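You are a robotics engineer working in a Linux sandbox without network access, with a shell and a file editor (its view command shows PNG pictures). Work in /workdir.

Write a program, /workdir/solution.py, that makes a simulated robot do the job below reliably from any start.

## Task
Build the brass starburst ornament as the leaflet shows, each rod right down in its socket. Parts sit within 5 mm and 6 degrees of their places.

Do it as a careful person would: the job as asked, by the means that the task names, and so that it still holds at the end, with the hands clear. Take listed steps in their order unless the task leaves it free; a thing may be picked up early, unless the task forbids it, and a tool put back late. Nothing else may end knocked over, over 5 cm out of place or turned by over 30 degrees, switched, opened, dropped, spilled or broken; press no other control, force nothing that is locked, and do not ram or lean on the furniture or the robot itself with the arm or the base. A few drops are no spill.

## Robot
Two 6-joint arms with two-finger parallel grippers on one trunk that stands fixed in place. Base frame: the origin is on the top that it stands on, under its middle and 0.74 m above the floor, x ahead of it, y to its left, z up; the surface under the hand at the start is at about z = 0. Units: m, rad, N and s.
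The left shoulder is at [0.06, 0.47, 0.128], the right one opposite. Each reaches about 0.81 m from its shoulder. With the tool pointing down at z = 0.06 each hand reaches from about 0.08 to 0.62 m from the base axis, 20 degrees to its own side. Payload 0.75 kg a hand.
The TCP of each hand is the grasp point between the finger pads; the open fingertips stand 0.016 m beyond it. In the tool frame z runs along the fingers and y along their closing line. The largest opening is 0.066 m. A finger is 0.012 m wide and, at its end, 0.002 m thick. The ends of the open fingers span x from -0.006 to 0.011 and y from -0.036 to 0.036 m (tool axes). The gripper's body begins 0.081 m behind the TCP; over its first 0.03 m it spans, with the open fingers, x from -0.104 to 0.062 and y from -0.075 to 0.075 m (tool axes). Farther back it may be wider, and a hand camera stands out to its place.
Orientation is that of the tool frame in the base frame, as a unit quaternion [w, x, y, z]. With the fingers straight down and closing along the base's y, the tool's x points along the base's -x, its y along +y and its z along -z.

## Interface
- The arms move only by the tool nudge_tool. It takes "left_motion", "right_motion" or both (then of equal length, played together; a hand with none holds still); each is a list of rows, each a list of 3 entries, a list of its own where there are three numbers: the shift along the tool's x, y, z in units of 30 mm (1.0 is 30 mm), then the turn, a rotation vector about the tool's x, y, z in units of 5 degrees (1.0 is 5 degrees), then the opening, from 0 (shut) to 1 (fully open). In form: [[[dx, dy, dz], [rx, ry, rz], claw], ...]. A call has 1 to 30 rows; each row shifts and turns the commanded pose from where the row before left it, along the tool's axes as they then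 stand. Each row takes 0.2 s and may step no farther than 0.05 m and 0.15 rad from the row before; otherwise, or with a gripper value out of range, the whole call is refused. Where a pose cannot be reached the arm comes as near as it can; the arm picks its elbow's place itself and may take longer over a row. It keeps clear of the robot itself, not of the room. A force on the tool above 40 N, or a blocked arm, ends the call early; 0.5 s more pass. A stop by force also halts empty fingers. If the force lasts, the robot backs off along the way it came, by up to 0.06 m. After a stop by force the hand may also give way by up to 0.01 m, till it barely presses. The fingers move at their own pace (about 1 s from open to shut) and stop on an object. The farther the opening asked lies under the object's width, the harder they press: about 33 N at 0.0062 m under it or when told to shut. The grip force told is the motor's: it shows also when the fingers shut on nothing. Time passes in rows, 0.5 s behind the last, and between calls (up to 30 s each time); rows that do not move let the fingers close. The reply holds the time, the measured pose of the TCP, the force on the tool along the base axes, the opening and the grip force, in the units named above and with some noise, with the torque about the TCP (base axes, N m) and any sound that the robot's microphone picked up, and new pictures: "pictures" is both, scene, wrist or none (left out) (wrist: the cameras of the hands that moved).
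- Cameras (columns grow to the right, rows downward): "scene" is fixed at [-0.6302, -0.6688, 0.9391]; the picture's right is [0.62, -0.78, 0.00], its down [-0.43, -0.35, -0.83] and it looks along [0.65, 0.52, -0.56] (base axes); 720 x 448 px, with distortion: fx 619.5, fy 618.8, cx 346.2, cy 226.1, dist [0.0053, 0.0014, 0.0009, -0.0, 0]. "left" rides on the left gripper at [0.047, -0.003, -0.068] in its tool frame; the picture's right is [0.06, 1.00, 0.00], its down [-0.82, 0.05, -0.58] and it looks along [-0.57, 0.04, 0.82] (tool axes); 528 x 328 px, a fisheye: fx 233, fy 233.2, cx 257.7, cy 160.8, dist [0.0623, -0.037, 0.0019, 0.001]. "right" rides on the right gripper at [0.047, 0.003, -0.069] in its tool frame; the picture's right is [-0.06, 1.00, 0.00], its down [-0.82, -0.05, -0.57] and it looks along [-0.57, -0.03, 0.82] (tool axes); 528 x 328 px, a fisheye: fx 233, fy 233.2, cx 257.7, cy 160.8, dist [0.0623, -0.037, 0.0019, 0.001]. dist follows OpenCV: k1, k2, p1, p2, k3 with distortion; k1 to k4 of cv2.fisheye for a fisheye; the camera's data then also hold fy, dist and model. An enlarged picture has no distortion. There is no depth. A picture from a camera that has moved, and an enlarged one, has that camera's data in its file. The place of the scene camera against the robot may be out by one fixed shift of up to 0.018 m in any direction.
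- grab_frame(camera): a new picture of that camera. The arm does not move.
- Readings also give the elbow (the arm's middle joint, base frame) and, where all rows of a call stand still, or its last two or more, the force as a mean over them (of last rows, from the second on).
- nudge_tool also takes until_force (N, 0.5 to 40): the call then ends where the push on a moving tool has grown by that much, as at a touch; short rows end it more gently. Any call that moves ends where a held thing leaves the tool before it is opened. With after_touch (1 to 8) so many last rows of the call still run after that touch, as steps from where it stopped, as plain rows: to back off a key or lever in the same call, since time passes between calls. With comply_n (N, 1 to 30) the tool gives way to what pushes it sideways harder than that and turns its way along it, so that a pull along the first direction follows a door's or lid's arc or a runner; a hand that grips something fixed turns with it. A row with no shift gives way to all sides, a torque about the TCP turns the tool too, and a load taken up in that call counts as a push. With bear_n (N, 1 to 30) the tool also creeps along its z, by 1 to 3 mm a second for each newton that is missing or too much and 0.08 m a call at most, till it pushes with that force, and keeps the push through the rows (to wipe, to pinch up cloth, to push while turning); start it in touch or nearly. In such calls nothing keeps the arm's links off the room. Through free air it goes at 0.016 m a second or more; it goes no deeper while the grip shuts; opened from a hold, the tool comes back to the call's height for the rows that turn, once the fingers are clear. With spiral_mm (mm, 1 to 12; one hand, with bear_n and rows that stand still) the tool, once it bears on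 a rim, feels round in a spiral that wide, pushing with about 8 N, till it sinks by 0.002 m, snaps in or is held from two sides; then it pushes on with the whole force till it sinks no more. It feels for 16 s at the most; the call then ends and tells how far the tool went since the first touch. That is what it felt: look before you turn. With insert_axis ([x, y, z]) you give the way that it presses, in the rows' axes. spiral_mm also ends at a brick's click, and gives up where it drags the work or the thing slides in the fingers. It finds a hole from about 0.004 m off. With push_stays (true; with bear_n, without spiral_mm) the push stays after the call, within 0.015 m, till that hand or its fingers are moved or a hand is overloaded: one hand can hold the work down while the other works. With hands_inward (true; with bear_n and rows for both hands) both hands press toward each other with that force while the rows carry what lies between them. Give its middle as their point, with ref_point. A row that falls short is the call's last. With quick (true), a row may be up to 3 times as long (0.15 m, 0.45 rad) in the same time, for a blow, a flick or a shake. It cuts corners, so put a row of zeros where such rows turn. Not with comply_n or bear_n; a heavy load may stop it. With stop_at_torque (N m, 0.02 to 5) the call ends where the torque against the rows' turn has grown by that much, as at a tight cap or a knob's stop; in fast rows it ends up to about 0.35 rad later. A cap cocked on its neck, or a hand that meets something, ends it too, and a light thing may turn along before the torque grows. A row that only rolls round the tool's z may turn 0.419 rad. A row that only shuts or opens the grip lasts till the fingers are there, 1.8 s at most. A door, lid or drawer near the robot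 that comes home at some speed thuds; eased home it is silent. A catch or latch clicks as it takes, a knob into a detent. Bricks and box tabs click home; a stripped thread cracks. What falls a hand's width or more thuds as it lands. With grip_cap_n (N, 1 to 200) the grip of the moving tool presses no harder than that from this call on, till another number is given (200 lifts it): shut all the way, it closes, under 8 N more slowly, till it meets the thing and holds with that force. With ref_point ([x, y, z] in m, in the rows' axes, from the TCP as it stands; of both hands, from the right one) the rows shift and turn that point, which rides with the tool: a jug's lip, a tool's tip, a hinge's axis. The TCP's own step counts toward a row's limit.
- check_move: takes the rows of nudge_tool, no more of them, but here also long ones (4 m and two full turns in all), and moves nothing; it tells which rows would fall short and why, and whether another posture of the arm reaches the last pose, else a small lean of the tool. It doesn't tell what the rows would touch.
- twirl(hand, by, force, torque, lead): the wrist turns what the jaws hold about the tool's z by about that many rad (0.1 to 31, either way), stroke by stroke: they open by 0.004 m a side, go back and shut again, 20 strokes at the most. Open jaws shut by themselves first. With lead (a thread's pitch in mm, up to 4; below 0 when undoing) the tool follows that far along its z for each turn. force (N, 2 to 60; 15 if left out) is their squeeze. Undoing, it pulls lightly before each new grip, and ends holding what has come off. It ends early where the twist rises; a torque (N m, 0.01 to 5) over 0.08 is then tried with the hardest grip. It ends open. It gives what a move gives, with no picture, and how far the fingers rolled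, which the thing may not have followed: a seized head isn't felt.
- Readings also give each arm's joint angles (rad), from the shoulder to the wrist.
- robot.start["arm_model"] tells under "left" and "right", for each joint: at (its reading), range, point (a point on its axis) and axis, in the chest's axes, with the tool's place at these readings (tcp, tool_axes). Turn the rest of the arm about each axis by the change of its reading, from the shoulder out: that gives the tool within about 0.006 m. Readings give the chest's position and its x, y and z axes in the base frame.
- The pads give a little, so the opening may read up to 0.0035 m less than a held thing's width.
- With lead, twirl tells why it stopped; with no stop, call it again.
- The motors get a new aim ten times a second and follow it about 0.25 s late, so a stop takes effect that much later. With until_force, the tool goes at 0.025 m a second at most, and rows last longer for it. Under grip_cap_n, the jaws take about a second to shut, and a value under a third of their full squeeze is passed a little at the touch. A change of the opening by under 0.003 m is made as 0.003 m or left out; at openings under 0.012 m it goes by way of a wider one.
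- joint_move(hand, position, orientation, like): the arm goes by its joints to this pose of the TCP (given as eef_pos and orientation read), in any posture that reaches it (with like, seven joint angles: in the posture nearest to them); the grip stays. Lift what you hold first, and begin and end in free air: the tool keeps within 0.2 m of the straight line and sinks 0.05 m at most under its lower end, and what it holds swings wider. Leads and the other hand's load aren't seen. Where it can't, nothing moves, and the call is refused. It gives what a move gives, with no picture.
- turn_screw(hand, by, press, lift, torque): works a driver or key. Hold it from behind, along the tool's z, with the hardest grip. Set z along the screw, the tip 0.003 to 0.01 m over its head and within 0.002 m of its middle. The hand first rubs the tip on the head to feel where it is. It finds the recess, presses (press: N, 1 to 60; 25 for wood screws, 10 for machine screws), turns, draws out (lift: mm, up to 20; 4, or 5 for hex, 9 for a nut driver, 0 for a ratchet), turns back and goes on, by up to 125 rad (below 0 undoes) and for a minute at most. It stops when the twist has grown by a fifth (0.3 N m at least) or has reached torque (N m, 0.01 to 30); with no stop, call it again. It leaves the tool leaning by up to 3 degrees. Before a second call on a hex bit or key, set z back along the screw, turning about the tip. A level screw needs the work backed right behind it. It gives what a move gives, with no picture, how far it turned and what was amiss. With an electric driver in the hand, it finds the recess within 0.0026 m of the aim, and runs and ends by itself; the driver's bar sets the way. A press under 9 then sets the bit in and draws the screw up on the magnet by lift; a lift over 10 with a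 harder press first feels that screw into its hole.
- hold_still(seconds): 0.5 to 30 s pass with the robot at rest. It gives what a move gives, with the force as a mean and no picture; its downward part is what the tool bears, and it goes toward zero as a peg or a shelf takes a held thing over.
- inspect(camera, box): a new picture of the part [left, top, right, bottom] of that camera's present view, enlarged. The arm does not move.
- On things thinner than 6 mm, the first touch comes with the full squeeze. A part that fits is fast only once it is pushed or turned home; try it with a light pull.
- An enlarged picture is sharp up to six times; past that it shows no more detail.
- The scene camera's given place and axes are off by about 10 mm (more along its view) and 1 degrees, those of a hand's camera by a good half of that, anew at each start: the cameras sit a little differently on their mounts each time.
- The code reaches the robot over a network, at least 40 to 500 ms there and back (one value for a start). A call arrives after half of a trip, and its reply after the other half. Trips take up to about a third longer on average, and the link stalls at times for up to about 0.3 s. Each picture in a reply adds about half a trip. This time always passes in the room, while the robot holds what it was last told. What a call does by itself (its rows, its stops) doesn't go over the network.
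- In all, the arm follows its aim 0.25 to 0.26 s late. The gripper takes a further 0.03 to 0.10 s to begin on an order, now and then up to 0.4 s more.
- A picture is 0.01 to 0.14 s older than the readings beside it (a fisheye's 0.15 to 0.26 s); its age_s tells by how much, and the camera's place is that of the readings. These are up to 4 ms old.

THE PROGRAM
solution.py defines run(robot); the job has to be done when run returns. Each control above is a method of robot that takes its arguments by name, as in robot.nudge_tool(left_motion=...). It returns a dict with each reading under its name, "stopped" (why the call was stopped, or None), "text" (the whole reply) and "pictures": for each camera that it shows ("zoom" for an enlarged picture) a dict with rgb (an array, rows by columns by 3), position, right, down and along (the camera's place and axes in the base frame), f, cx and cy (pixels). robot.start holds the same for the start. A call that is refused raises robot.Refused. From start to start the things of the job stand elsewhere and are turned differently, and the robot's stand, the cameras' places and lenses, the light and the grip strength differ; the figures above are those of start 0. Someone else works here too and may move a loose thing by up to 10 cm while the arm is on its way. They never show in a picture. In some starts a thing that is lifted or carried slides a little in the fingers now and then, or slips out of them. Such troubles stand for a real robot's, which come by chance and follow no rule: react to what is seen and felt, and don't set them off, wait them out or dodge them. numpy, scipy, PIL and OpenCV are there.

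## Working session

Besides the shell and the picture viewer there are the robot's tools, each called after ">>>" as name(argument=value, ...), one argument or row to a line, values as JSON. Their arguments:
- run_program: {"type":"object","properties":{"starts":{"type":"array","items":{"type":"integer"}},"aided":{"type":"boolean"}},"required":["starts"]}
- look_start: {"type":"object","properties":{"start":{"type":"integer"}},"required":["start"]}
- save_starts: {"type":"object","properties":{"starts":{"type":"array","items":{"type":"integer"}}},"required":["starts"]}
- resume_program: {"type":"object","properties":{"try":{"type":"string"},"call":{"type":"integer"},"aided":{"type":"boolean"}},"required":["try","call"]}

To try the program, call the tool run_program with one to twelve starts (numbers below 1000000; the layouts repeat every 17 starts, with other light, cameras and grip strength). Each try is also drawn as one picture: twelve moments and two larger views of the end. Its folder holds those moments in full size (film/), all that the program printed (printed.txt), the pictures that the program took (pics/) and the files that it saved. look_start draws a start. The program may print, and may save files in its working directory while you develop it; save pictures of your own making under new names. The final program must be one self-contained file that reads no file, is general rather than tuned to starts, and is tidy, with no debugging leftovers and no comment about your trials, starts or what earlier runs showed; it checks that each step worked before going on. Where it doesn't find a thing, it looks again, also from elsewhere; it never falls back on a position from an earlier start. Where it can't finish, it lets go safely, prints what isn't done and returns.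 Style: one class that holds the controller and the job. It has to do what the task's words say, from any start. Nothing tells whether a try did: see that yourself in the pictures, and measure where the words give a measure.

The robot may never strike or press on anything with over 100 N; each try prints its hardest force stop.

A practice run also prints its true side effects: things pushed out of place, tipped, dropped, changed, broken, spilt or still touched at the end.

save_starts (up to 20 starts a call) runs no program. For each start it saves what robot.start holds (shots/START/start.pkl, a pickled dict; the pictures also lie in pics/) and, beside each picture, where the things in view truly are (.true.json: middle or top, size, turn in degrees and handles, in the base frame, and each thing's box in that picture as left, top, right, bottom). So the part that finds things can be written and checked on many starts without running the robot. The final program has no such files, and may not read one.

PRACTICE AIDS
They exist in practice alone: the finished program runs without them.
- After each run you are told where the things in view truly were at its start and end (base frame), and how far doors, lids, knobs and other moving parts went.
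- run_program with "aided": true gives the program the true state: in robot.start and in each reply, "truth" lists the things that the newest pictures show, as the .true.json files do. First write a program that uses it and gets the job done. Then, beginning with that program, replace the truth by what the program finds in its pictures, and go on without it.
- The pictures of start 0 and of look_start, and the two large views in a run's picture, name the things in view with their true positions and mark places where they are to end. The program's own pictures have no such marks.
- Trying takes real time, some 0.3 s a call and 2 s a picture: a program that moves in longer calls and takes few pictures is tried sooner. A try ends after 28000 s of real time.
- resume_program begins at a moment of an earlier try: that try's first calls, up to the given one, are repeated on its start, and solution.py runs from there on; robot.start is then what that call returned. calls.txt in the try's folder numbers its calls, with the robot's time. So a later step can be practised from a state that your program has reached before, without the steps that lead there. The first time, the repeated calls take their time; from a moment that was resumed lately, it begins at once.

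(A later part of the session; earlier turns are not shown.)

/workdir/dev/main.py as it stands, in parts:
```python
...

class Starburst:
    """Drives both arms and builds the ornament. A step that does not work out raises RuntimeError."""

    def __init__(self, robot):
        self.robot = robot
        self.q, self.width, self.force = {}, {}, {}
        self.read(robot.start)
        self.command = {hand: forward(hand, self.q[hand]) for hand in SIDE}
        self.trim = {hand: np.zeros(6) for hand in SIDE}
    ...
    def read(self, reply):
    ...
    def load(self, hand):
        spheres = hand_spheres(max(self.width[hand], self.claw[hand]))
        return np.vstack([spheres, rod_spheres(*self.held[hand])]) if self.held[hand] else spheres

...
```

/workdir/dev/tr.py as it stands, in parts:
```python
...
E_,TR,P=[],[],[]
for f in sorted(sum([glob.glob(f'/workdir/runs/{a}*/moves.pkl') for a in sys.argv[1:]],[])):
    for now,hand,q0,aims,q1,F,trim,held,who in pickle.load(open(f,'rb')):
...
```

```bash
cd /workdir/dev; cat > dv.py <<'E'
import sys,glob,pickle,numpy as np
src=open('main.py').read(); exec(src[:src.index('class Starburst')])
np.set_printoptions(precision=2,suppress=True,linewidth=220)
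n=0
for f in sorted(sum([glob.glob(f'/workdir/runs/{a}*/moves.pkl') for a in sys.argv[1:]],[])):
    M=pickle.load(open(f,'rb'))
    for now,hand,q0,aims,q1,F,trim,held,who in M:
        n+=1
        e=q1-aims[-1]
        if abs(e).max()>0.08:
            print(f.split('/')[-2],round(now),hand,who,len(aims),'q0',q0,'aim',aims[-1],'got',q1,'q5min',aims[:,4].min().round(2),'step',abs(np.diff(np.vstack([q0,aims]),axis=0)).max(0))
print(n)
E
python3 dv.py 016 017 018 019 020 021 022 025 026 | cut -c1-260; python3 - <<'E'
import pickle
s=pickle.load(open(sorted(__import__('glob').glob('/workdir/shots/*/start.pkl'))[0],'rb'))
print([ (j['range']) for j in s['arm_model']['left']['joints']] if 'joints' in s['arm_model']['left'] else s['arm_model']['left'])
E
```

```text
026_start112 1736 left dropping 4 q0 [ 2.56 -0.09  2.42 -0.29  1.26  2.67] aim [ 2.51 -0.03  2.5  -0.32  1.13  2.68] got [ 2.55 -0.06  2.45 -0.3   1.21  2.68] q5min 1.13 step [0.02 0.02 0.02 0.01 0.03 0.01]
026_start112 1739 left dropping 1 q0 [ 2.6   0.    2.39 -0.31  1.28  2.72] aim [ 2.56  0.06  2.46 -0.33  1.19  2.75] got [ 2.6   0.01  2.39 -0.31  1.28  2.72] q5min 1.19 step [0.03 0.05 0.07 0.02 0.09 0.03]
026_start112 1740 left dropping 1 q0 [ 2.6   0.01  2.39 -0.31  1.28  2.72] aim [ 2.56  0.06  2.46 -0.33  1.19  2.75] got [ 2.6   0.01  2.39 -0.31  1.28  2.73] q5min 1.19 step [0.03 0.05 0.07 0.02 0.09 0.03]
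026_start112 1741 left dropping 1 q0 [ 2.6   0.01  2.39 -0.31  1.28  2.73] aim [ 2.56  0.06  2.46 -0.34  1.19  2.76] got [ 2.6   0.01  2.39 -0.32  1.28  2.73] q5min 1.19 step [0.03 0.05 0.07 0.02 0.09 0.02]
026_start112 1743 left dropping 3 q0 [ 2.6   0.01  2.39 -0.32  1.28  2.73] aim [ 2.55  0.07  2.48 -0.35  1.16  2.76] got [ 2.6   0.01  2.38 -0.32  1.28  2.75] q5min 1.16 step [0.03 0.03 0.05 0.02 0.05 0.02]
026_start112 1744 left dropping 1 q0 [ 2.6   0.01  2.38 -0.32  1.28  2.75] aim [ 2.55  0.07  2.48 -0.35  1.16  2.75] got [ 2.6   0.01  2.38 -0.32  1.28  2.75] q5min 1.16 step [0.05 0.06 0.1  0.03 0.12 0.01]
026_start112 1745 left dropping 1 q0 [ 2.6   0.01  2.38 -0.32  1.28  2.75] aim [ 2.55  0.07  2.48 -0.35  1.16  2.76] got [ 2.6   0.01  2.38 -0.32  1.28  2.75] q5min 1.16 step [0.05 0.06 0.1  0.03 0.12 0.01]
026_start112 1746 left dropping 1 q0 [ 2.6   0.01  2.38 -0.32  1.28  2.75] aim [ 2.55  0.07  2.48 -0.35  1.16  2.76] got [ 2.6   0.01  2.38 -0.32  1.28  2.74] q5min 1.16 step [0.05 0.06 0.1  0.03 0.12 0.01]
026_start112 1747 left dropping 1 q0 [ 2.6   0.01  2.38 -0.32  1.28  2.74] aim [ 2.55  0.07  2.48 -0.35  1.16  2.76] got [ 2.6   0.01  2.39 -0.32  1.28  2.74] q5min 1.16 step [0.05 0.06 0.1  0.03 0.12 0.01]
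026_start112 1752 left dropping 18 q0 [ 2.6   0.01  2.39 -0.32  1.28  2.74] aim [ 2.55  0.08  2.49 -0.36  1.14  2.76] got [ 2.6   0.01  2.39 -0.32  1.28  2.75] q5min 1.14 step [0.02 0.02 0.03 0.01 0.02 0.01]
026_start112 1753 left pick 3 q0 [ 2.6   0.01  2.39 -0.32  1.28  2.75] aim [ 2.55  0.08  2.49 -0.36  1.14  2.76] got [ 2.6   0.01  2.39 -0.32  1.28  2.75] q5min 1.14 step [0.05 0.07 0.11 0.03 0.14 0.02]
026_start112 1755 left dropping 4 q0 [ 2.6   0.01  2.39 -0.32  1.28  2.75] aim [ 2.61  0.    2.36 -0.3   1.32  2.73] got [ 2.65 -0.02  2.26 -0.29  1.44  2.73] q5min 1.28 step [0.01 0.   0.01 0.01 0.01 0.01]
026_start112 1763 left dropping 24 q0 [ 2.65 -0.02  2.26 -0.29  1.44  2.73] aim [ 1.84  0.06  1.49 -0.75  1.8   0.94] got [ 1.9   0.08  1.35 -0.74  1.9   0.9 ] q5min 1.44 step [0.05 0.02 0.03 0.03 0.02 0.08]
026_start112 1772 left dropping 30 q0 [ 1.9   0.08  1.35 -0.74  1.9   0.9 ] aim [ 0.75  0.23  0.87  0.29  1.97 -1.49] got [ 0.78  0.24  0.77  0.34  2.06 -1.42] q5min 1.89 step [0.06 0.02 0.02 0.04 0.01 0.08]
026_start112 1780 left dropping 19 q0 [ 0.78  0.24  0.77  0.34  2.06 -1.42] aim [ 1.51  0.32  0.81 -0.55  1.93 -2.67] got [ 1.55  0.43  0.5  -0.58  2.12 -2.74] q5min 1.93 step [0.04 0.02 0.02 0.06 0.02 0.07]
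026_start112 1784 left dropping 23 q0 [ 1.55  0.43  0.5  -0.58  2.12 -2.74] aim [ 1.73  0.06  1.62  0.11  1.98 -1.39] got [ 1.57  0.48  0.36 -0.6   2.19 -2.76] q5min 1.98 step [0.01 0.02 0.07 0.03 0.02 0.08]
026_start112 1793 left dropping 46 q0 [ 1.57  0.48  0.36 -0.6   2.19 -2.76] aim [2.25 0.13 1.66 0.12 1.9  1.43] got [ 0.86 -0.37  1.87 -0.79  0.84 -1.68] q5min 1.59 step [0.03 0.04 0.06 0.08 0.03 0.12]
026_start112 1805 left dropping 41 q0 [ 0.86 -0.37  1.87 -0.79  0.84 -1.68] aim [ 2.28 -0.12  1.85  0.08  1.69  2.28] got [ 0.61  0.09  1.36 -0.71  0.33 -0.93] q5min 0.84 step [0.04 0.04 0.03 0.03 0.03 0.12]
026_start112 1818 left dropping 41 q0 [ 0.61  0.09  1.36 -0.71  0.33 -0.93] aim [ 1.28 -0.12  1.9   0.15  1.87 -2.57] got [ 1.27  0.44  1.66 -1.23  1.44 -3.05] q5min 0.36 step [0.04 0.04 0.05 0.05 0.06 0.06]
026_start112 1869 left dropping 4 q0 [ 2.63 -0.02  2.37 -0.3   1.28 -0.41] aim [ 2.6   0.08  2.42 -0.33  1.19 -0.37] got [ 2.61 -0.03  2.4  -0.3   1.22 -0.42] q5min 1.19 step [0.01 0.04 0.02 0.01 0.03 0.02]
026_start112 1871 left dropping 1 q0 [ 2.61 -0.03  2.4  -0.3   1.22 -0.42] aim [ 2.62  0.11  2.4  -0.33  1.22 -0.35] got [ 2.62 -0.02  2.4  -0.31  1.24 -0.41] q5min 1.22 step [0.   0.14 0.   0.03 0.01 0.07]
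026_start112 1872 left dropping 1 q0 [ 2.62 -0.02  2.4  -0.31  1.24 -0.41] aim [ 2.61  0.11  2.41 -0.35  1.2  -0.35] got [ 2.62 -0.02  2.4  -0.31  1.24 -0.41] q5min 1.2 step [0.   0.13 0.01 0.04 0.04 0.06]
026_start112 1873 left dropping 1 q0 [ 2.62 -0.02  2.4  -0.31  1.24 -0.41] aim [ 2.61  0.11  2.42 -0.35  1.19 -0.35] got [ 2.62 -0.02  2.4  -0.31  1.24 -0.41] q5min 1.19 step [0.01 0.13 0.02 0.04 0.05 0.06]
026_start112 1874 left dropping 1 q0 [ 2.62 -0.02  2.4  -0.31  1.24 -0.41] aim [ 2.61  0.11  2.43 -0.35  1.19 -0.35] got [ 2.62 -0.02  2.4  -0.31  1.24 -0.41] q5min 1.19 step [0.01 0.13 0.03 0.04 0.05 0.06]
026_start112 1876 left dropping 4 q0 [ 2.62 -0.02  2.4  -0.31  1.24 -0.41] aim [ 2.59  0.12  2.46 -0.36  1.16 -0.34] got [ 2.62 -0.05  2.42 -0.31  1.23 -0.42] q5min 1.16 step [0.01 0.05 0.03 0.02 0.03 0.03]
026_start112 1877 left dropping 1 q0 [ 2.62 -0.05  2.42 -0.31  1.23 -0.42] aim [ 2.59  0.12  2.46 -0.36  1.16 -0.34] got [ 2.62 -0.05  2.42 -0.31  1.23 -0.42] q5min 1.16 step [0.02 0.17 0.04 0.05 0.07 0.07]
026_start112 1878 left dropping 1 q0 [ 2.62 -0.05  2.42 -0.31  1.23 -0.42] aim [ 2.58  0.12  2.46 -0.36  1.16 -0.34] got [ 2.61 -0.05  2.42 -0.31  1.23 -0.42] q5min 1.16 step [0.03 0.17 0.05 0.05 0.07 0.07]
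026_start112 1879 left dropping 1 q0 [ 2.61 -0.05  2.42 -0.31  1.23 -0.42] aim [ 2.58  0.12  2.46 -0.36  1.16 -0.34] got [ 2.61 -0.05  2.42 -0.31  1.23 -0.42] q5min 1.16 step [0.03 0.17 0.04 0.05 0.06 0.07]
026_start112 1880 left dropping 1 q0 [ 2.61 -0.05  2.42 -0.31  1.23 -0.42] aim [ 2.58  0.12  2.46 -0.36  1.16 -0.34] got [ 2.61 -0.05  2.42 -0.31  1.23 -0.42] q5min 1.16 step [0.03 0.17 0.04 0.05 0.07 0.07]
026_start112 1885 left dropping 20 q0 [ 2.61 -0.05  2.42 -0.31  1.23 -0.42] aim [ 2.58  0.13  2.47 -0.37  1.15 -0.34] got [ 2.6  -0.06  2.43 -0.31  1.21 -0.42] q5min 1.15 step [0.01 0.03 0.02 0.02 0.02 0.02]
026_start112 1886 left pick 3 q0 [ 2.6  -0.06  2.43 -0.31  1.21 -0.42] aim [ 2.58  0.13  2.47 -0.37  1.15 -0.34] got [ 2.6  -0.05  2.43 -0.31  1.21 -0.42] q5min 1.15 step [0.03 0.19 0.04 0.06 0.07 0.08]
026_start112 1889 left dropping 8 q0 [ 2.6  -0.05  2.43 -0.31  1.21 -0.42] aim [ 2.64  0.07  2.35 -0.31  1.32 -0.37] got [ 2.66 -0.1   2.31 -0.27  1.39 -0.43] q5min 1.22 step [0.01 0.03 0.01 0.01 0.01 0.02]
026_start112 1898 left dropping 29 q0 [ 2.66 -0.1   2.31 -0.27  1.39 -0.43] aim [ 1.8   0.01  1.5  -0.77  1.8   0.09] got [ 1.71 -0.01  1.39 -0.64  1.8  -0.04] q5min 1.41 step [0.04 0.03 0.04 0.02 0.04 0.04]
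026_start112 1906 left dropping 29 q0 [ 1.71 -0.01  1.39 -0.64  1.8  -0.04] aim [ 0.51  0.1   1.21  0.55  1.78 -1.76] got [ 0.47  0.22  1.16  0.65  1.86 -1.76] q5min 1.78 step [0.06 0.02 0.01 0.04 0.01 0.06]
026_start112 1911 left dropping 16 q0 [ 0.47  0.22  1.16  0.65  1.86 -1.76] aim [ 1.06  0.17  0.86  0.01  1.84 -2.85] got [ 0.95  0.3   0.71  0.19  1.94 -2.88] q5min 1.84 step [0.04 0.01 0.02 0.06 0.01 0.07]
026_start112 1916 left dropping 14 q0 [ 0.95  0.3   0.71  0.19  1.94 -2.88] aim [ 1.51  0.31  0.81 -0.56  1.94 -2.66] got [ 1.4   0.4   0.62 -0.39  2.02 -2.77] q5min 1.93 step [0.04 0.   0.03 0.07 0.01 0.03]
026_start112 1922 left dropping 20 q0 [ 1.4   0.4   0.62 -0.39  2.02 -2.77] aim [ 0.78  0.1   1.04  0.28  1.93 -0.68] got [ 0.7   0.23  0.94  0.43  2.02 -0.71] q5min 1.93 step [0.05 0.02 0.04 0.04 0.02 0.12]
026_start112 1931 left dropping 16 q0 [ 0.7   0.23  0.94  0.43  2.02 -0.71] aim [ 0.52 -0.18  1.53  0.13  1.97  0.59] got [ 0.46 -0.05  1.47  0.21  2.05  0.52] q5min 1.97 step [0.03 0.03 0.06 0.03 0.02 0.1 ]
026_start112 1995 left dropping 23 q0 [ 0.46 -0.05  1.48  0.21  2.05  0.52] aim [ 1.44 -0.16  1.84  0.23  1.94 -0.83] got [ 1.35 -0.14  1.78  0.32  2.04 -0.93] q5min 1.94 step [0.04 0.   0.04 0.01 0.02 0.06]
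026_start112 2002 left dropping 21 q0 [ 1.35 -0.14  1.78  0.32  2.04 -0.93] aim [ 2.12  0.22  1.59  0.04  1.85 -2.65] got [ 2.1   0.13  1.52  0.12  1.93 -2.71] q5min 1.85 step [0.04 0.03 0.01 0.03 0.02 0.09]
026_start112 2011 left dropping 30 q0 [ 2.1   0.13  1.52  0.12  1.93 -2.71] aim [ 2.48 -0.02  1.82 -0.04  1.87  0.85] got [ 1.86 -0.28  1.78  0.21  1.92 -1.63] q5min 1.87 step [0.03 0.02 0.04 0.02 0.05 0.18]
026_start112 2020 left dropping 27 q0 [ 1.86 -0.28  1.78  0.21  1.92 -1.63] aim [ 2.6  -0.03  2.4  -0.29  1.26 -0.43] got [ 1.88 -0.23  2.    0.4   1.74 -2.59] q5min 1.26 step [0.05 0.04 0.04 0.02 0.04 0.07]
026_start112 2022 left dropping 1 q0 [ 1.88 -0.23  2.    0.4   1.74 -2.59] aim [ 2.61  0.03  2.4  -0.28  1.25 -0.38] got [ 1.91 -0.27  2.03  0.39  1.72 -2.55] q5min 1.25 step [0.73 0.25 0.4  0.69 0.49 2.21]
026_start112 2023 left dropping 1 q0 [ 1.91 -0.27  2.03  0.39  1.72 -2.55] aim [ 2.63  0.03  2.4  -0.28  1.25 -0.38] got [ 1.91 -0.28  2.04  0.39  1.72 -2.56] q5min 1.25 step [0.72 0.29 0.37 0.67 0.47 2.17]
026_start112 2024 left dropping 1 q0 [ 1.91 -0.28  2.04  0.39  1.72 -2.56] aim [ 2.63  0.03  2.4  -0.28  1.25 -0.38] got [ 1.91 -0.28  2.05  0.39  1.72 -2.56] q5min 1.25 step [0.72 0.31 0.36 0.68 0.47 2.18]
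026_start112 2026 left dropping 1 q0 [ 1.91 -0.28  2.05  0.39  1.72 -2.56] aim [ 2.63  0.03  2.4  -0.28  1.25 -0.38] got [ 1.91 -0.28  2.05  0.39  1.72 -2.56] q5min 1.25 step [0.72 0.31 0.36 0.68 0.47 2.18]
026_start112 2047 left dropping 103 q0 [ 1.91 -0.28  2.05  0.39  1.72 -2.56] aim [ 2.63  0.03  2.39 -0.28  1.25 -0.38] got [ 2.4  -0.35  2.29  0.01  1.29 -1.42] q5min 1.24 step [0.02 0.01 0.03 0.02 0.03 0.03]
026_start112 2055 left dropping 26 q0 [ 2.4  -0.35  2.29  0.01  1.29 -1.42] aim [ 1.7  -0.09  1.54 -0.7   1.38 -2.86] got [ 1.86  0.2   1.34  0.3   1.58 -2.93] q5min 1.29 step [0.04 0.04 0.04 0.05 0.04 0.08]
026_start112 2059 left dropping 24 q0 [ 1.86  0.2   1.34  0.3   1.58 -2.93] aim [ 1.06  0.28  0.73  0.01  1.87 -2.08] got [ 1.92  0.37  1.02  0.94  1.82 -2.79] q5min 1.62 step [0.04 0.04 0.03 0.02 0.05 0.05]
026_start112 2064 left dropping 28 q0 [ 1.92  0.37  1.02  0.94  1.82 -2.79] aim [ 1.06  0.28  0.73  0.01  1.87 -2.08] got [ 1.8   0.31  1.17  0.87  1.78 -2.82] q5min 1.84 step [0.03 0.04 0.04 0.06 0.04 0.04]
026_start112 2069 left dropping 33 q0 [ 1.8   0.31  1.17  0.87  1.78 -2.82] aim [ 1.06  0.28  0.73  0.01  1.87 -2.09] got [ 1.54  0.21  1.3   0.74  1.74 -2.58] q5min 1.79 step [0.03 0.05 0.05 0.06 0.03 0.06]
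026_start112 2077 left dropping 19 q0 [ 1.54  0.21  1.3   0.74  1.74 -2.58] aim [ 0.75 -0.04  1.33  0.39  1.48 -2.34] got [ 1.34  0.21  1.66  1.    1.66 -2.91] q5min 1.48 step [0.04 0.02 0.02 0.03 0.03 0.03]
026_start112 2176 left dropping 4 q0 [ 2.63 -0.    2.37 -0.3   1.3  -0.41] aim [ 2.6   0.08  2.43 -0.32  1.19 -0.37] got [ 2.62 -0.01  2.38 -0.3   1.26 -0.4 ] q5min 1.19 step [0.01 0.03 0.02 0.01 0.03 0.02]
026_start112 2178 left dropping 1 q0 [ 2.62 -0.01  2.38 -0.3   1.26 -0.4 ] aim [ 2.61  0.1   2.41 -0.32  1.21 -0.36] got [ 2.62 -0.01  2.38 -0.3   1.26 -0.4 ] q5min 1.21 step [0.01 0.11 0.03 0.03 0.05 0.04]
026_start112 2179 left dropping 1 q0 [ 2.62 -0.01  2.38 -0.3   1.26 -0.4 ] aim [ 2.6   0.1   2.43 -0.34  1.19 -0.35] got [ 2.62 -0.01  2.38 -0.3   1.26 -0.4 ] q5min 1.19 step [0.02 0.11 0.05 0.04 0.07 0.04]
026_start112 2180 left dropping 1 q0 [ 2.62 -0.01  2.38 -0.3   1.26 -0.4 ] aim [ 2.59  0.1   2.45 -0.35  1.19 -0.35] got [ 2.62 -0.01  2.38 -0.3   1.26 -0.4 ] q5min 1.19 step [0.03 0.11 0.07 0.05 0.07 0.04]
026_start112 2181 left dropping 1 q0 [ 2.62 -0.01  2.38 -0.3   1.26 -0.4 ] aim [ 2.59  0.1   2.45 -0.35  1.19 -0.35] got [ 2.62 -0.    2.38 -0.3   1.26 -0.4 ] q5min 1.19 step [0.03 0.11 0.07 0.05 0.07 0.04]
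026_start112 2183 left dropping 4 q0 [ 2.62 -0.    2.38 -0.3   1.26 -0.4 ] aim [ 2.58  0.11  2.47 -0.36  1.16 -0.35] got [ 2.62 -0.02  2.39 -0.3   1.25 -0.39] q5min 1.16 step [0.02 0.04 0.04 0.02 0.04 0.02]
026_start112 2184 left dropping 1 q0 [ 2.62 -0.02  2.39 -0.3   1.25 -0.39] aim [ 2.58  0.11  2.47 -0.36  1.16 -0.35] got [ 2.62 -0.02  2.39 -0.3   1.25 -0.39] q5min 1.16 step [0.04 0.14 0.08 0.06 0.09 0.05]
026_start112 2185 left dropping 1 q0 [ 2.62 -0.02  2.39 -0.3   1.25 -0.39] aim [ 2.58  0.11  2.47 -0.36  1.16 -0.35] got [ 2.62 -0.02  2.39 -0.3   1.25 -0.39] q5min 1.16 step [0.04 0.13 0.07 0.06 0.09 0.04]
026_start112 2186 left dropping 1 q0 [ 2.62 -0.02  2.39 -0.3   1.25 -0.39] aim [ 2.58  0.11  2.47 -0.36  1.16 -0.35] got [ 2.62 -0.02  2.39 -0.3   1.25 -0.39] q5min 1.16 step [0.04 0.13 0.07 0.06 0.09 0.04]
026_start112 2187 left dropping 1 q0 [ 2.62 -0.02  2.39 -0.3   1.25 -0.39] aim [ 2.58  0.11  2.47 -0.36  1.16 -0.35] got [ 2.62 -0.02  2.4  -0.3   1.25 -0.39] q5min 1.16 step [0.04 0.13 0.07 0.06 0.09 0.04]
026_start112 2192 left dropping 21 q0 [ 2.62 -0.02  2.4  -0.3   1.25 -0.39] aim [ 2.57  0.12  2.48 -0.36  1.14 -0.34] got [ 2.61 -0.03  2.4  -0.31  1.24 -0.4 ] q5min 1.14 step [0.02 0.02 0.03 0.02 0.02 0.02]
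026_start112 2194 left pick 3 q0 [ 2.61 -0.03  2.4  -0.31  1.24 -0.4 ] aim [ 2.57  0.12  2.48 -0.36  1.14 -0.34] got [ 2.61 -0.02  2.4  -0.31  1.24 -0.4 ] q5min 1.14 step [0.04 0.15 0.08 0.06 0.1  0.05]
026_start112 2197 left dropping 7 q0 [ 2.61 -0.02  2.4  -0.31  1.24 -0.4 ] aim [ 2.64  0.06  2.35 -0.31  1.31 -0.37] got [ 2.66 -0.06  2.27 -0.27  1.4  -0.41] q5min 1.24 step [0.01 0.03 0.01 0.01 0.01 0.02]
026_start112 2206 left dropping 41 q0 [ 2.66 -0.06  2.27 -0.27  1.4  -0.41] aim [ 1.75  0.15  1.32 -0.78  1.8   0.03] got [ 2.52 -0.14  2.04 -0.07  1.72 -0.25] q5min 1.45 step [0.04 0.03 0.03 0.05 0.06 0.03]
026_start112 2211 left dropping 31 q0 [ 2.52 -0.14  2.04 -0.07  1.72 -0.25] aim [ 1.39  0.08  1.11 -0.39  1.6  -2.56] got [ 2.95 -0.68  2.08  0.43  2.19 -0.55] q5min 1.6 step [0.05 0.02 0.03 0.02 0.02 0.08]
026_start112 2224 left dropping 51 q0 [ 2.95 -0.68  2.08  0.43  2.19 -0.55] aim [ 1.35 -0.02  1.24 -0.37  1.55 -1.8 ] got [ 1.77  0.18  2.04 -0.11  1.21 -1.99] q5min 1.55 step [0.04 0.05 0.06 0.08 0.02 0.12]
026_start112 2321 left dropping 4 q0 [ 2.63  0.02  2.36 -0.3   1.31 -0.4 ] aim [ 2.6   0.07  2.46 -0.33  1.17 -0.38] got [ 2.63  0.02  2.37 -0.3   1.29 -0.4 ] q5min 1.17 step [0.01 0.01 0.03 0.01 0.04 0.01]
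026_start112 2323 left dropping 1 q0 [ 2.63  0.02  2.37 -0.3   1.29 -0.4 ] aim [ 2.61  0.09  2.44 -0.33  1.2  -0.37] got [ 2.62  0.02  2.37 -0.3   1.29 -0.4 ] q5min 1.2 step [0.02 0.07 0.07 0.03 0.1  0.04]
026_start112 2324 left dropping 1 q0 [ 2.62  0.02  2.37 -0.3   1.29 -0.4 ] aim [ 2.6   0.1   2.45 -0.35  1.19 -0.36] got [ 2.62  0.02  2.37 -0.3   1.29 -0.4 ] q5min 1.19 step [0.03 0.08 0.08 0.05 0.11 0.05]
026_start112 2325 left dropping 1 q0 [ 2.62  0.02  2.37 -0.3   1.29 -0.4 ] aim [ 2.59  0.1   2.45 -0.35  1.19 -0.36] got [ 2.62  0.02  2.37 -0.3   1.29 -0.4 ] q5min 1.19 step [0.04 0.08 0.08 0.05 0.11 0.05]
026_start112 2326 left dropping 1 q0 [ 2.62  0.02  2.37 -0.3   1.29 -0.4 ] aim [ 2.59  0.1   2.45 -0.35  1.19 -0.36] got [ 2.62  0.02  2.37 -0.3   1.29 -0.4 ] q5min 1.19 step [0.03 0.08 0.08 0.04 0.11 0.05]
026_start112 2328 left dropping 4 q0 [ 2.62  0.02  2.37 -0.3   1.29 -0.4 ] aim [ 2.58  0.11  2.47 -0.36  1.16 -0.35] got [ 2.6   0.01  2.38 -0.31  1.29 -0.41] q5min 1.16 step [0.02 0.04 0.04 0.02 0.04 0.02]
026_start112 2329 left dropping 1 q0 [ 2.6   0.01  2.38 -0.31  1.29 -0.41] aim [ 2.58  0.11  2.47 -0.36  1.16 -0.35] got [ 2.6   0.01  2.38 -0.31  1.29 -0.41] q5min 1.16 step [0.03 0.1  0.09 0.05 0.13 0.06]
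026_start112 2330 left dropping 1 q0 [ 2.6   0.01  2.38 -0.31  1.29 -0.41] aim [ 2.58  0.11  2.47 -0.36  1.16 -0.35] got [ 2.6   0.01  2.38 -0.31  1.29 -0.41] q5min 1.16 step [0.03 0.1  0.09 0.05 0.13 0.06]
026_start112 2331 left dropping 1 q0 [ 2.6   0.01  2.38 -0.31  1.29 -0.41] aim [ 2.58  0.11  2.47 -0.36  1.16 -0.35] got [ 2.6   0.01  2.38 -0.31  1.29 -0.41] q5min 1.16 step [0.03 0.1  0.09 0.05 0.13 0.06]
026_start112 2332 left dropping 1 q0 [ 2.6   0.01  2.38 -0.31  1.29 -0.41] aim [ 2.58  0.11  2.47 -0.36  1.16 -0.35] got [ 2.6   0.01  2.38 -0.31  1.28 -0.41] q5min 1.16 step [0.03 0.1  0.09 0.05 0.13 0.06]
026_start112 2337 left dropping 20 q0 [ 2.6   0.01  2.38 -0.31  1.28 -0.41] aim [ 2.57  0.12  2.48 -0.36  1.14 -0.35] got [ 2.61  0.01  2.38 -0.3   1.28 -0.41] q5min 1.14 step [0.01 0.02 0.03 0.02 0.02 0.02]
026_start112 2339 left pick 3 q0 [ 2.61  0.01  2.38 -0.3   1.28 -0.41] aim [ 2.57  0.12  2.48 -0.36  1.14 -0.35] got [ 2.6   0.01  2.38 -0.31  1.28 -0.41] q5min 1.14 step [0.04 0.11 0.1  0.06 0.15 0.07]
026_start112 2341 left dropping 3 q0 [ 2.6   0.01  2.38 -0.31  1.28 -0.41] aim [ 2.63  0.06  2.35 -0.31  1.31 -0.38] got [ 2.65 -0.02  2.25 -0.27  1.44 -0.43] q5min 1.28 step [0.01 0.03 0.01 0.01 0.02 0.02]
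026_start112 2350 left dropping 31 q0 [ 2.65 -0.02  2.25 -0.27  1.44 -0.43] aim [ 1.75  0.15  1.31 -0.78  1.8   0.02] got [ 1.76  0.19  1.14 -0.74  1.9  -0.06] q5min 1.47 step [0.04 0.03 0.04 0.03 0.04 0.07]
026_start112 2360 left dropping 28 q0 [ 1.76  0.19  1.14 -0.74  1.9  -0.06] aim [ 0.59  0.21  1.06  0.55  1.78 -1.67] got [ 0.6   0.26  0.96  0.6   1.87 -1.58] q5min 1.78 step [0.06 0.01 0.   0.05 0.02 0.06]
026_start112 2367 left dropping 13 q0 [ 0.6   0.26  0.96  0.6   1.87 -1.58] aim [0.92 0.23 0.81 0.28 1.98 0.25] got [0.92 0.35 0.56 0.37 2.14 0.34] q5min 1.87 step [0.03 0.01 0.01 0.04 0.01 0.17]
026_start112 2371 left dropping 13 q0 [0.92 0.35 0.56 0.37 2.14 0.34] aim [ 1.23  0.25  0.77 -0.03  1.86  2.02] got [0.92 0.39 0.48 0.38 2.19 0.42] q5min 1.86 step [0.03 0.01 0.04 0.05 0.04 0.15]
026_start112 2376 left dropping 28 q0 [0.92 0.39 0.48 0.38 2.19 0.42] aim [ 1.73  0.06  1.62  0.1   1.98 -1.4 ] got [0.98 0.45 0.47 0.44 2.2  0.22] q5min 1.98 step [0.03 0.02 0.06 0.02 0.02 0.07]
026_start112 2386 left dropping 31 q0 [0.98 0.45 0.47 0.44 2.2  0.22] aim [ 1.47 -0.14  1.88  0.25  1.88  2.35] got [ 1.31 -0.45  1.61 -0.16  1.96  3.06] q5min 1.88 step [0.02 0.02 0.07 0.02 0.02 0.09]
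026_start112 2388 left dropping 20 q0 [ 1.31 -0.45  1.61 -0.16  1.96  3.06] aim [1.97 0.1  1.71 0.24 1.83 1.99] got [ 1.31 -0.46  1.61 -0.16  1.96  3.06] q5min 1.83 step [0.04 0.05 0.03 0.02 0.02 0.06]
026_start112 2392 left dropping 20 q0 [ 1.31 -0.46  1.61 -0.16  1.96  3.06] aim [1.97 0.1  1.71 0.24 1.83 1.99] got [ 1.25 -0.39  1.62 -0.09  1.9   2.88] q5min 1.83 step [0.04 0.05 0.03 0.02 0.02 0.06]
026_start112 2395 left dropping 10 q0 [ 1.25 -0.39  1.62 -0.09  1.9   2.88] aim [ 1.51 -0.17  1.73  0.25  1.73  2.34] got [ 1.31 -0.48  1.65 -0.13  1.92  3.06] q5min 1.73 step [0.03 0.04 0.03 0.04 0.03 0.06]
026_start112 2398 left dropping 12 q0 [ 1.31 -0.48  1.65 -0.13  1.92  3.06] aim [ 1.44 -0.03  1.8  -0.03  1.92  2.22] got [ 1.31 -0.48  1.65 -0.13  1.92  3.06] q5min 1.91 step [0.01 0.06 0.03 0.01 0.01 0.08]
026_start112 2400 left dropping 13 q0 [ 1.31 -0.48  1.65 -0.13  1.92  3.06] aim [ 1.61 -0.03  1.62 -0.09  1.79  2.37] got [ 1.3  -0.48  1.65 -0.13  1.93  3.06] q5min 1.79 step [0.03 0.06 0.   0.01 0.02 0.06]
026_start112 2403 left dropping 12 q0 [ 1.3  -0.48  1.65 -0.13  1.93  3.06] aim [ 1.51 -0.14  1.66  0.26  1.5   2.28] got [ 1.29 -0.49  1.65 -0.13  1.92  3.06] q5min 1.5 step [0.02 0.05 0.01 0.04 0.05 0.07]
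026_start112 2405 left dropping 15 q0 [ 1.29 -0.49  1.65 -0.13  1.92  3.06] aim [ 1.75 -0.12  1.69 -0.23  1.49  2.55] got [ 1.29 -0.49  1.66 -0.13  1.92  3.06] q5min 1.49 step [0.03 0.05 0.02 0.02 0.04 0.04]
026_start112 2409 left dropping 30 q0 [ 1.29 -0.49  1.66 -0.13  1.92  3.06] aim [ 0.52 -0.18  1.53  0.13  1.97  0.58] got [ 1.28 -0.49  1.66 -0.13  1.93  3.06] q5min 1.92 step [0.05 0.04 0.06 0.01 0.02 0.11]
026_start112 2416 left dropping 31 q0 [ 1.28 -0.49  1.66 -0.13  1.93  3.06] aim [0.06 0.21 1.14 0.25 2.07 2.49] got [ 0.27 -0.24  1.46  0.23  1.96  2.38] q5min 1.92 step [0.06 0.04 0.02 0.01 0.01 0.02]
026_start112 2423 left dropping 17 q0 [ 0.27 -0.24  1.46  0.23  1.96  2.38] aim [0.24 0.39 0.87 0.32 2.11 2.72] got [ 0.55 -0.1   1.29  0.22  1.94  2.66] q5min 1.96 step [0.01 0.06 0.04 0.01 0.01 0.04]
026_start112 2431 left dropping 12 q0 [ 0.55 -0.1   1.29  0.22  1.94  2.66] aim [ 0.52 -0.18  1.53  0.13  1.97  0.58] got [ 1.12 -0.57  1.77 -0.03  1.91  0.84] q5min 1.93 step [0.02 0.01 0.04 0.02 0.01 0.19]
026_start112 2529 left dropping 4 q0 [ 2.63  0.    2.36 -0.3   1.3  -0.41] aim [ 2.6   0.08  2.44 -0.32  1.18 -0.37] got [ 2.62  0.01  2.38 -0.3   1.28 -0.41] q5min 1.18 step [0.01 0.03 0.02 0.01 0.03 0.02]
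026_start112 2531 left dropping 1 q0 [ 2.62  0.01  2.38 -0.3   1.28 -0.41] aim [ 2.61  0.1   2.42 -0.32  1.2  -0.36] got [ 2.62  0.01  2.38 -0.3   1.28 -0.41] q5min 1.2 step [0.01 0.09 0.05 0.03 0.08 0.06]
026_start112 2532 left dropping 1 q0 [ 2.62  0.01  2.38 -0.3   1.28 -0.41] aim [ 2.6   0.1   2.45 -0.34  1.19 -0.36] got [ 2.62  0.01  2.38 -0.3   1.28 -0.41] q5min 1.19 step [0.02 0.1  0.07 0.04 0.09 0.06]
026_start112 2533 left dropping 1 q0 [ 2.62  0.01  2.38 -0.3   1.28 -0.41] aim [ 2.59  0.1   2.45 -0.35  1.19 -0.36] got [ 2.62  0.    2.38 -0.3   1.28 -0.41] q5min 1.19 step [0.03 0.09 0.07 0.05 0.09 0.06]
026_start112 2534 left dropping 1 q0 [ 2.62  0.    2.38 -0.3   1.28 -0.41] aim [ 2.59  0.1   2.45 -0.35  1.19 -0.36] got [ 2.62  0.01  2.38 -0.3   1.28 -0.41] q5min 1.19 step [0.03 0.1  0.07 0.04 0.09 0.05]
026_start112 2536 left dropping 4 q0 [ 2.62  0.01  2.38 -0.3   1.28 -0.41] aim [ 2.58  0.11  2.47 -0.36  1.16 -0.35] got [ 2.61 -0.01  2.39 -0.3   1.27 -0.41] q5min 1.16 step [0.02 0.04 0.04 0.02 0.04 0.03]
026_start112 2537 left dropping 1 q0 [ 2.61 -0.01  2.39 -0.3   1.27 -0.41] aim [ 2.58  0.11  2.47 -0.36  1.16 -0.35] got [ 2.61 -0.01  2.39 -0.3   1.27 -0.41] q5min 1.16 step [0.04 0.12 0.08 0.05 0.12 0.06]
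026_start112 2538 left dropping 1 q0 [ 2.61 -0.01  2.39 -0.3   1.27 -0.41] aim [ 2.58  0.11  2.47 -0.36  1.16 -0.35] got [ 2.61 -0.01  2.39 -0.3   1.27 -0.41] q5min 1.16 step [0.03 0.12 0.08 0.05 0.12 0.06]
026_start112 2539 left dropping 1 q0 [ 2.61 -0.01  2.39 -0.3   1.27 -0.41] aim [ 2.58  0.11  2.47 -0.36  1.16 -0.35] got [ 2.61 -0.01  2.39 -0.3   1.27 -0.41] q5min 1.16 step [0.03 0.12 0.08 0.05 0.12 0.06]
026_start112 2540 left dropping 1 q0 [ 2.61 -0.01  2.39 -0.3   1.27 -0.41] aim [ 2.58  0.11  2.47 -0.36  1.16 -0.35] got [ 2.61 -0.01  2.39 -0.3   1.27 -0.41] q5min 1.16 step [0.03 0.12 0.08 0.05 0.12 0.06]
026_start112 2546 left dropping 21 q0 [ 2.61 -0.01  2.39 -0.3   1.27 -0.41] aim [ 2.57  0.12  2.48 -0.36  1.14 -0.35] got [ 2.61 -0.01  2.39 -0.31  1.26 -0.41] q5min 1.14 step [0.02 0.02 0.03 0.02 0.02 0.02]
026_start112 2548 left pick 3 q0 [ 2.61 -0.01  2.39 -0.31  1.26 -0.41] aim [ 2.57  0.12  2.48 -0.36  1.14 -0.35] got [ 2.61 -0.01  2.39 -0.31  1.27 -0.41] q5min 1.14 step [0.04 0.13 0.08 0.06 0.13 0.07]
026_start112 2549 left dropping 4 q0 [ 2.61 -0.01  2.39 -0.31  1.27 -0.41] aim [ 2.64  0.06  2.35 -0.31  1.31 -0.37] got [ 2.66 -0.04  2.27 -0.27  1.43 -0.43] q5min 1.27 step [0.01 0.03 0.01 0.01 0.02 0.02]
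026_start112 2564 left dropping 38 q0 [ 2.66 -0.04  2.26 -0.27  1.43 -0.43] aim [ 1.75  0.15  1.31 -0.78  1.8   0.03] got [ 1.75  0.18  1.14 -0.72  1.89 -0.07] q5min 1.44 step [0.05 0.03 0.04 0.03 0.03 0.13]
026_start112 2573 left dropping 28 q0 [ 1.75  0.18  1.14 -0.72  1.89 -0.07] aim [ 0.59  0.21  1.06  0.55  1.78 -1.67] got [ 0.59  0.26  0.98  0.62  1.86 -1.61] q5min 1.78 step [0.06 0.01 0.   0.05 0.02 0.06]
026_start112 2581 left dropping 13 q0 [ 0.59  0.26  0.98  0.62  1.86 -1.61] aim [0.92 0.23 0.81 0.28 1.98 0.25] got [0.89 0.34 0.61 0.39 2.12 0.31] q5min 1.86 step [0.03 0.01 0.01 0.04 0.01 0.17]
026_start112 2586 left dropping 13 q0 [0.89 0.34 0.61 0.39 2.12 0.31] aim [ 1.23  0.25  0.78 -0.03  1.86  2.02] got [0.89 0.41 0.49 0.44 2.18 0.46] q5min 1.86 step [0.03 0.01 0.03 0.05 0.04 0.16]
026_start112 2591 left dropping 13 q0 [0.89 0.41 0.49 0.44 2.18 0.46] aim [0.74 0.35 0.72 0.57 1.88 2.5 ] got [0.89 0.42 0.46 0.45 2.2  0.54] q5min 1.88 step [0.03 0.01 0.04 0.01 0.04 0.19]
026_start112 2604 left dropping 29 q0 [0.89 0.42 0.46 0.45 2.2  0.54] aim [1.61 0.04 1.67 0.32 1.87 2.5 ] got [ 0.46  0.24  1.95  1.02  0.3  -1.42] q5min 1.87 step [0.03 0.02 0.06 0.02 0.03 0.09]
026_start112 2650 left dropping 4 q0 [ 2.63  0.01  2.37 -0.3   1.3  -0.41] aim [ 2.58  0.08  2.44 -0.34  1.18 -0.38] got [ 2.62  0.01  2.38 -0.3   1.28 -0.41] q5min 1.18 step [0.02 0.03 0.02 0.01 0.03 0.02]
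026_start112 2652 left dropping 1 q0 [ 2.62  0.01  2.38 -0.3   1.28 -0.41] aim [ 2.6   0.11  2.42 -0.34  1.21 -0.35] got [ 2.62  0.01  2.38 -0.3   1.28 -0.41] q5min 1.21 step [0.02 0.1  0.04 0.04 0.07 0.06]
026_start112 2653 left dropping 1 q0 [ 2.62  0.01  2.38 -0.3   1.28 -0.41] aim [ 2.59  0.11  2.44 -0.35  1.2  -0.35] got [ 2.62  0.01  2.38 -0.3   1.28 -0.41] q5min 1.2 step [0.03 0.1  0.06 0.04 0.09 0.06]
026_start112 2654 left dropping 1 q0 [ 2.62  0.01  2.38 -0.3   1.28 -0.41] aim [ 2.59  0.11  2.44 -0.35  1.2  -0.35] got [ 2.62  0.01  2.38 -0.3   1.28 -0.41] q5min 1.2 step [0.03 0.1  0.06 0.04 0.09 0.06]
026_start112 2655 left dropping 1 q0 [ 2.62  0.01  2.38 -0.3   1.28 -0.41] aim [ 2.59  0.11  2.44 -0.35  1.2  -0.35] got [ 2.62  0.01  2.38 -0.3   1.28 -0.41] q5min 1.2 step [0.03 0.1  0.06 0.04 0.09 0.06]
026_start112 2656 left dropping 4 q0 [ 2.62  0.01  2.38 -0.3   1.28 -0.41] aim [ 2.58  0.12  2.46 -0.36  1.17 -0.34] got [ 2.62  0.    2.38 -0.3   1.28 -0.41] q5min 1.17 step [0.02 0.04 0.04 0.02 0.04 0.03]
026_start112 2658 left dropping 1 q0 [ 2.62  0.    2.38 -0.3   1.28 -0.41] aim [ 2.58  0.12  2.46 -0.36  1.17 -0.34] got [ 2.62  0.    2.38 -0.3   1.28 -0.41] q5min 1.17 step [0.04 0.12 0.08 0.06 0.11 0.07]
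026_start112 2659 left dropping 1 q0 [ 2.62  0.    2.38 -0.3   1.28 -0.41] aim [ 2.58  0.12  2.46 -0.36  1.17 -0.34] got [ 2.62  0.    2.38 -0.3   1.28 -0.41] q5min 1.17 step [0.04 0.12 0.08 0.06 0.11 0.07]
026_start112 2660 left dropping 1 q0 [ 2.62  0.    2.38 -0.3   1.28 -0.41] aim [ 2.58  0.12  2.46 -0.36  1.17 -0.34] got [ 2.62  0.    2.38 -0.3   1.28 -0.41] q5min 1.17 step [0.04 0.12 0.08 0.06 0.11 0.07]
026_start112 2661 left dropping 1 q0 [ 2.62  0.    2.38 -0.3   1.28 -0.41] aim [ 2.58  0.12  2.46 -0.36  1.17 -0.34] got [ 2.62  0.    2.38 -0.3   1.28 -0.41] q5min 1.17 step [0.04 0.12 0.08 0.06 0.11 0.07]
026_start112 2666 left dropping 21 q0 [ 2.62  0.    2.38 -0.3   1.28 -0.41] aim [ 2.58  0.13  2.47 -0.37  1.15 -0.34] got [ 2.61 -0.    2.39 -0.3   1.27 -0.42] q5min 1.15 step [0.02 0.02 0.03 0.02 0.02 0.02]
026_start112 2668 left pick 3 q0 [ 2.61 -0.    2.39 -0.3   1.27 -0.42] aim [ 2.58  0.13  2.47 -0.37  1.15 -0.34] got [ 2.61 -0.    2.39 -0.31  1.27 -0.41] q5min 1.15 step [0.04 0.13 0.09 0.06 0.12 0.08]
026_start112 2670 left dropping 4 q0 [ 2.61 -0.    2.39 -0.31  1.27 -0.41] aim [ 2.64  0.07  2.34 -0.31  1.32 -0.37] got [ 2.66 -0.04  2.26 -0.27  1.43 -0.43] q5min 1.28 step [0.01 0.03 0.01 0.01 0.02 0.02]
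026_start112 2682 left dropping 47 q0 [ 2.66 -0.04  2.26 -0.27  1.43 -0.43] aim [ 0.52 -0.18  1.52  0.13  1.97  0.58] got [ 0.51 -0.12  1.44  0.19  2.08  0.58] q5min 1.43 step [0.06 0.   0.02 0.01 0.01 0.04]
13199
{'at': [0.85294, -0.04747, 0.0, 1.31737, -0.00017, 1.89106, 0.84875], 'range': [[-3.05433, 3.05433], [-1.81514, 1.22173], [0.0, 0.0], [0.03491, 3.10669], [-3.05433, 3.05433], [-1.8326, 2.19911], [-3.05433, 3.05433]], 'point': [[0.06, 0.47, -0.048], [0.06, 0.47, 0.0], [0.06, 0.47, 0.0], [0.0898, 0.4359, 0.3025], [0.2154, 0.2921, 0.3618], [0.2782, 0.2201, 0.3915], [0.2769, 0.2217, 0.2867]], 'axis': [[0.0, 0.0, -1.0], [0.7532, 0.6578, 0.0], [0.0, 0.0, 0.0], [0.7532, 0.6578, 0.0], [-0.6282, 0.7193, -0.2964], [0.7531, 0.6579, 0.0002], [0.0125, -0.0147, 0.9998]], 'slides': [False, False, False, False, False, False, False], 'tcp': [0.2758, 0.2231, 0.1917], 'tool_axes': [[-0.9999, 0.0031, 0.0117], [0.0033, 0.9999, 0.0146], [-0.0117, 0.0147, -0.9998]]}
```

```bash
cd /workdir/dev; sed -n '/    def lookouts/,/    def stand_candidates/p' main.py; sed -n '/    def known_solids/,/    # Choosing a way/p' main.py
```

```text
    def lookouts(self, hand, target, distance, tilts, aside=0.0):
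        """Reachable, clear tool poses that point at the target (or aside of it) from this far, handiest first."""
        poses = []
        for tilt in np.radians(tilts):
            for azimuth in np.arange(12 if tilt else 1) * np.pi / 6:
                d = spin(2, azimuth) @ spin(1, tilt) @ UP
                poses += [pose(frame(-d, [-1, 0.01, 0]) @ spin(2, roll), target + d * distance)
                          for roll in np.arange(8) * np.pi / 4]
        poses = np.array(poses) @ pose(p=[aside, 0, 0])
        q, spare = self.joints(hand, poses)
        gap = self.clearance(hand, q, self.load(hand), self.obstacles(hand))
        good = (spare > 0.004) & (gap > 0.025)
        cost = np.linalg.norm((q - self.q[hand]) * [1, 1, 1, 0.5, 0.5, 0.3], axis=1) - 10 * np.minimum(gap, 0.06)
        return poses[good][np.argsort(cost[good])]

    def look_anew(self, hand, poses, eyes):
        """Goes to the handiest of these poses that is far from the viewpoints had so far, and adds its own."""
        if not len(poses):
            raise RuntimeError("found no place to look from")
        places = (poses @ self.mount[hand])[:, :3, 3]
        novelty = np.min([np.linalg.norm(places - eye, axis=1) for eye in eyes], 0) if eyes else np.ones(1)
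        self.travel(hand, poses[np.argmax(novelty > 0.8 * novelty.max())])
        eyes.append(self.camera(hand)[:3, 3])

    def stand_candidates(self, near):
    def known_solids(self, pad):
        """The brass parts of the stand and all rods that are accounted for, as cylinders."""
        S = self.stand()
        brass = np.vstack([STAND_SOLID[:-1], cylinder(-0.018 * UP, UP, 0.036, BALL_R),
                           cylinder(BASE_TOP * UP, UP, 0.004, 0.016)])
        brass[:, 6:] += pad
        rods = [(rod.pose, rod.kind) for rod in self.stock] + [(S @ seated(i), KINDS[i]) for i in self.filled]
        return np.vstack([moved_solids(S, brass)] + [rod_solid(*rod, pad) for rod in rods])

    def scan(self, kind, place, distance, tilts, eyes):
        """Looks at a place with a hand that can get there, for a stray rod. Gives a list of that sight, or of none."""
        for hand in sorted(SIDE, key=lambda h: -place[1] * SIDE[h] - 0.1 * (h == self.working)):
            self.claw[hand] = FULL_OPENING
            poses = self.lookouts(hand, place, distance, tilts, 0.17 * distance)
            if len(poses) and place[1] * SIDE[hand] > -0.15:
                self.take_turn(hand)
                self.look_anew(hand, poses, eyes)
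                view, camera = self.zoom(hand, place + CORNERS * [0.12, 0.12, 0], 0), self.camera(hand)
                leaflet = [box for name, box in self.boxes.items() if name == "leaflet"]
                solids = [self.known_solids(0.001), moved_solids(self.stand(), STAND_SOLID[-1:])]
                self.note("scan", hand, place, [s[1] for s in streaks(view, camera, place, self.known_solids(0.005), leaflet)], view=view)
                return [Sight(view=view, camera=camera, outline=self.rod_edges(hand, LENGTH[kind], solids),
                              streaks=streaks(view, camera, place, self.known_solids(0.005), leaflet))]
        return []

    def examine(self, kind, sight, place):
        """Looks at a streak from close by and from several sides: how much it is like a rod, and the rod's pose."""
        sights, eyes, (score, T) = [sight], [sight.camera[:3, 3]], (0, None)
        for tilts in ((15, 30), (15, 30), (30, 45), (0, 15, 30), (30, 45)):
            new = self.scan(kind, place, 0.21, tilts, eyes)
            if not new:
                break
            sights += new
            score, T = triangulate(sights, LENGTH[kind], [T] if score else [])
            self.note("lying", score, *([apply(T, np.outer([0.011, LENGTH[kind]], UP)).ravel() * 1000] if score else []), view=new[0].view, items=[(inv(new[0].camera) @ T, new[0].outline(inv(new[0].camera) @ T))] if score else [])
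            if score > 0.45:
                place = np.maximum(apply(T, UP * LENGTH[kind] * 0.4), [-1, -1, 0])
            if len(sights) > 2 and not 0.06 * len(sights) + 0.1 < score < 0.7:
                break
        return score, T

    def search(self, kind, centre, radius, tilts):
        """Looks for a fallen rod on the table and in the ornament, outward from a place, and adds it to the stock."""
        places = [np.array([x, y, 0]) for x in np.arange(0, 0.6, 0.13) for y in np.arange(-0.52, 0.5, 0.13)]
        places += [centre * [1, 1, 0]] + [self.stand()[:3, 3] + height * UP for height in (-0.04, 0.01, 0.06)]
        examined, eyes, (score, T) = [], [], (0, None)
        for place in sorted(places, key=lambda place: np.linalg.norm((place - centre)[:2]) + place[2]):
            if score > 0.65 or np.linalg.norm((place - centre)[:2]) > radius:
                continue
            for sight in self.scan(kind, place, 0.26, tilts, eyes if place[2] else []):
                for _, middle, _ in sight.streaks:
                    if score <= 0.65 and all(np.linalg.norm(middle - other) > 0.04 for other in examined):
                        examined.append(middle)
                        score, T = max((score, T), self.examine(kind, sight, middle), key=lambda f: f[0])
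        if score > 0.5:
            ends = apply(T, np.outer([0, LENGTH[kind]], UP))
            if ends[:, 2].min() < 0.015 and np.ptp(ends[:, 2]) < 0.03:
                T = lying(kind, ends.mean(0), np.arctan2(T[1, 2], T[0, 2]))
            else:
                T = pose(frame(T[:3, 2], -UP + 0.001), T[:3, 3] + UP * max(SHAFT_R - ends[:, 2].min(), 0))
            self.stock.append(Rod(kind=kind, pose=T, shown=LENGTH[kind], rest="table"))

    def see_socket(self, hand, view, S, socket, least=0.6):
        """How far the rod in a socket stands proud, by this picture; None where it shows no rod there."""
        kind, axis, stand = KINDS[socket], AXES[socket], inv(self.camera(hand)) @ S
        others = [moved_solids(stand, rod_solid(seated(i), KINDS[i], 0.002)) for i in self.filled - {socket}]
        whole = self.rod_edges(hand, LENGTH[kind] + SEAT - MOUTH)

        def outline(T):
            E = whole(T)
            return E[~ray_hits(3 * apply(T, E[:, :3]), np.zeros(3), np.vstack(others)).any(1)] if others else E

        def worth(T):
            E = outline(T)
            return min(support(view, T, E[E[:, 2] <= HEAD_LENGTH], 50), support(view, T, E, 70))

        pivot = pose(p=axis * (SEAT + MOUTH) / 2)
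        guesses = [stand @ pivot @ pose(turn(lean)) @ inv(pivot) @ shifted(seated(socket), axis * lift)
                   for lean in np.r_[[[0, 0, 0]], 0.035 * ring(axis, 8)] for lift in (0, 0.007, 0.014, 0.02)]
        starts = hunt(view, outline, guesses, 0.003 * view["f"] / guesses[0][2, 3], 4)
        T = max((self.fit_rod(view, outline, T, doubt(1.2, 0.003))[1] for T in starts), key=worth)
        seen = inv(stand) @ T
        lift = np.linalg.norm(seen[:3, 3]) - SEAT - LENGTH[kind]
        askew = np.linalg.norm(np.cross([unit(seen[:3, 3]), seen[:3, 2]], axis), axis=1).max()
        socket == self.target and self.note("socket", socket, worth(T), np.degrees(askew), lift * 1000, view=view, items=[(T, outline(T))])
        return lift if worth(T) > least and askew < 0.08 and abs(lift - 0.009) < 0.016 else None

    def review(self):
        """Looks at the ornament from several sides to learn which sockets hold a rod, and which rods stand proud."""
        hand, lifts, eyes = self.working, [[] for _ in KINDS], []
        self.claw[hand] = FULL_OPENING
        for look in range(5):
            if look >= 2 and all(len(seen) >= 2 for i, seen in enumerate(lifts) if seen or i in self.filled):
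                break
            self.look_anew(hand, self.lookouts(hand, self.stand()[:3, 3] + 0.07 * UP, 0.2, (15, 30, 45), 0.04), eyes)
            S = self.see_stand(hand)
            if S is not None:
                view = self.zoom(hand, [apply(S @ seated(i), -0.025 * UP) for i in range(len(KINDS))] + [S[:3, 3]], 6)
                for socket, seen in enumerate(lifts):
                    seen += [lift for lift in [self.see_socket(hand, view, S, socket)] if lift is not None]
        if self.filled and not any(lifts):
            self.stand_moved = True
            raise RuntimeError("the ornament is not where it was")
        present = {i for i, seen in enumerate(lifts) if len(seen) + (i in self.filled) >= 2}
        self.filled = {i for i in present if min(lifts[i]) < 0.005}
        self.stock = [rod for rod in self.stock if rod.rest != "socket"]
        for i in present - self.filled:
            T = self.stand() @ seated(i) @ pose(p=-np.median(lifts[i]) * UP)
            self.stock.append(Rod(kind=KINDS[i], pose=T, shown=LENGTH[KINDS[i]] + SEAT - MOUTH, rest="socket"))
        self.reviewed = True
        self.note("REVIEW", sorted(self.filled), sorted(present - self.filled), [np.round(np.array(s) * 1000).tolist() for s in lifts])

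    def empty(self, kind):
        return [i for i, other in enumerate(KINDS) if other == kind and i not in self.filled]

    def lacking(self, kind):
        return sum(rod.kind == kind for rod in self.stock) < len(self.empty(kind))

    def restock(self, kind):
        """Looks for rods that are not accounted for: in the ornament, in the blocks and on the table."""
        if not self.reviewed:
            self.review()
        if self.lacking(kind) and self.fallen is not None:
            self.search(kind, self.fallen, 0.3, (0, 15, 30))
        for hand in sorted(SIDE, key=lambda h: h != self.working):
            if self.lacking(kind):
                self.survey(hand)
        if self.lacking(kind):
            self.search(kind, self.stand()[:3, 3], 1, self.random.choice([15, 25, 35, 45], 2))
        if self.lacking(kind):
            self.vain_searches += 1
            raise RuntimeError(f"a {kind}-tipped rod is nowhere to be seen")

    def note(self, *words, view=None, items=()): pass

    # Choosing a way
```

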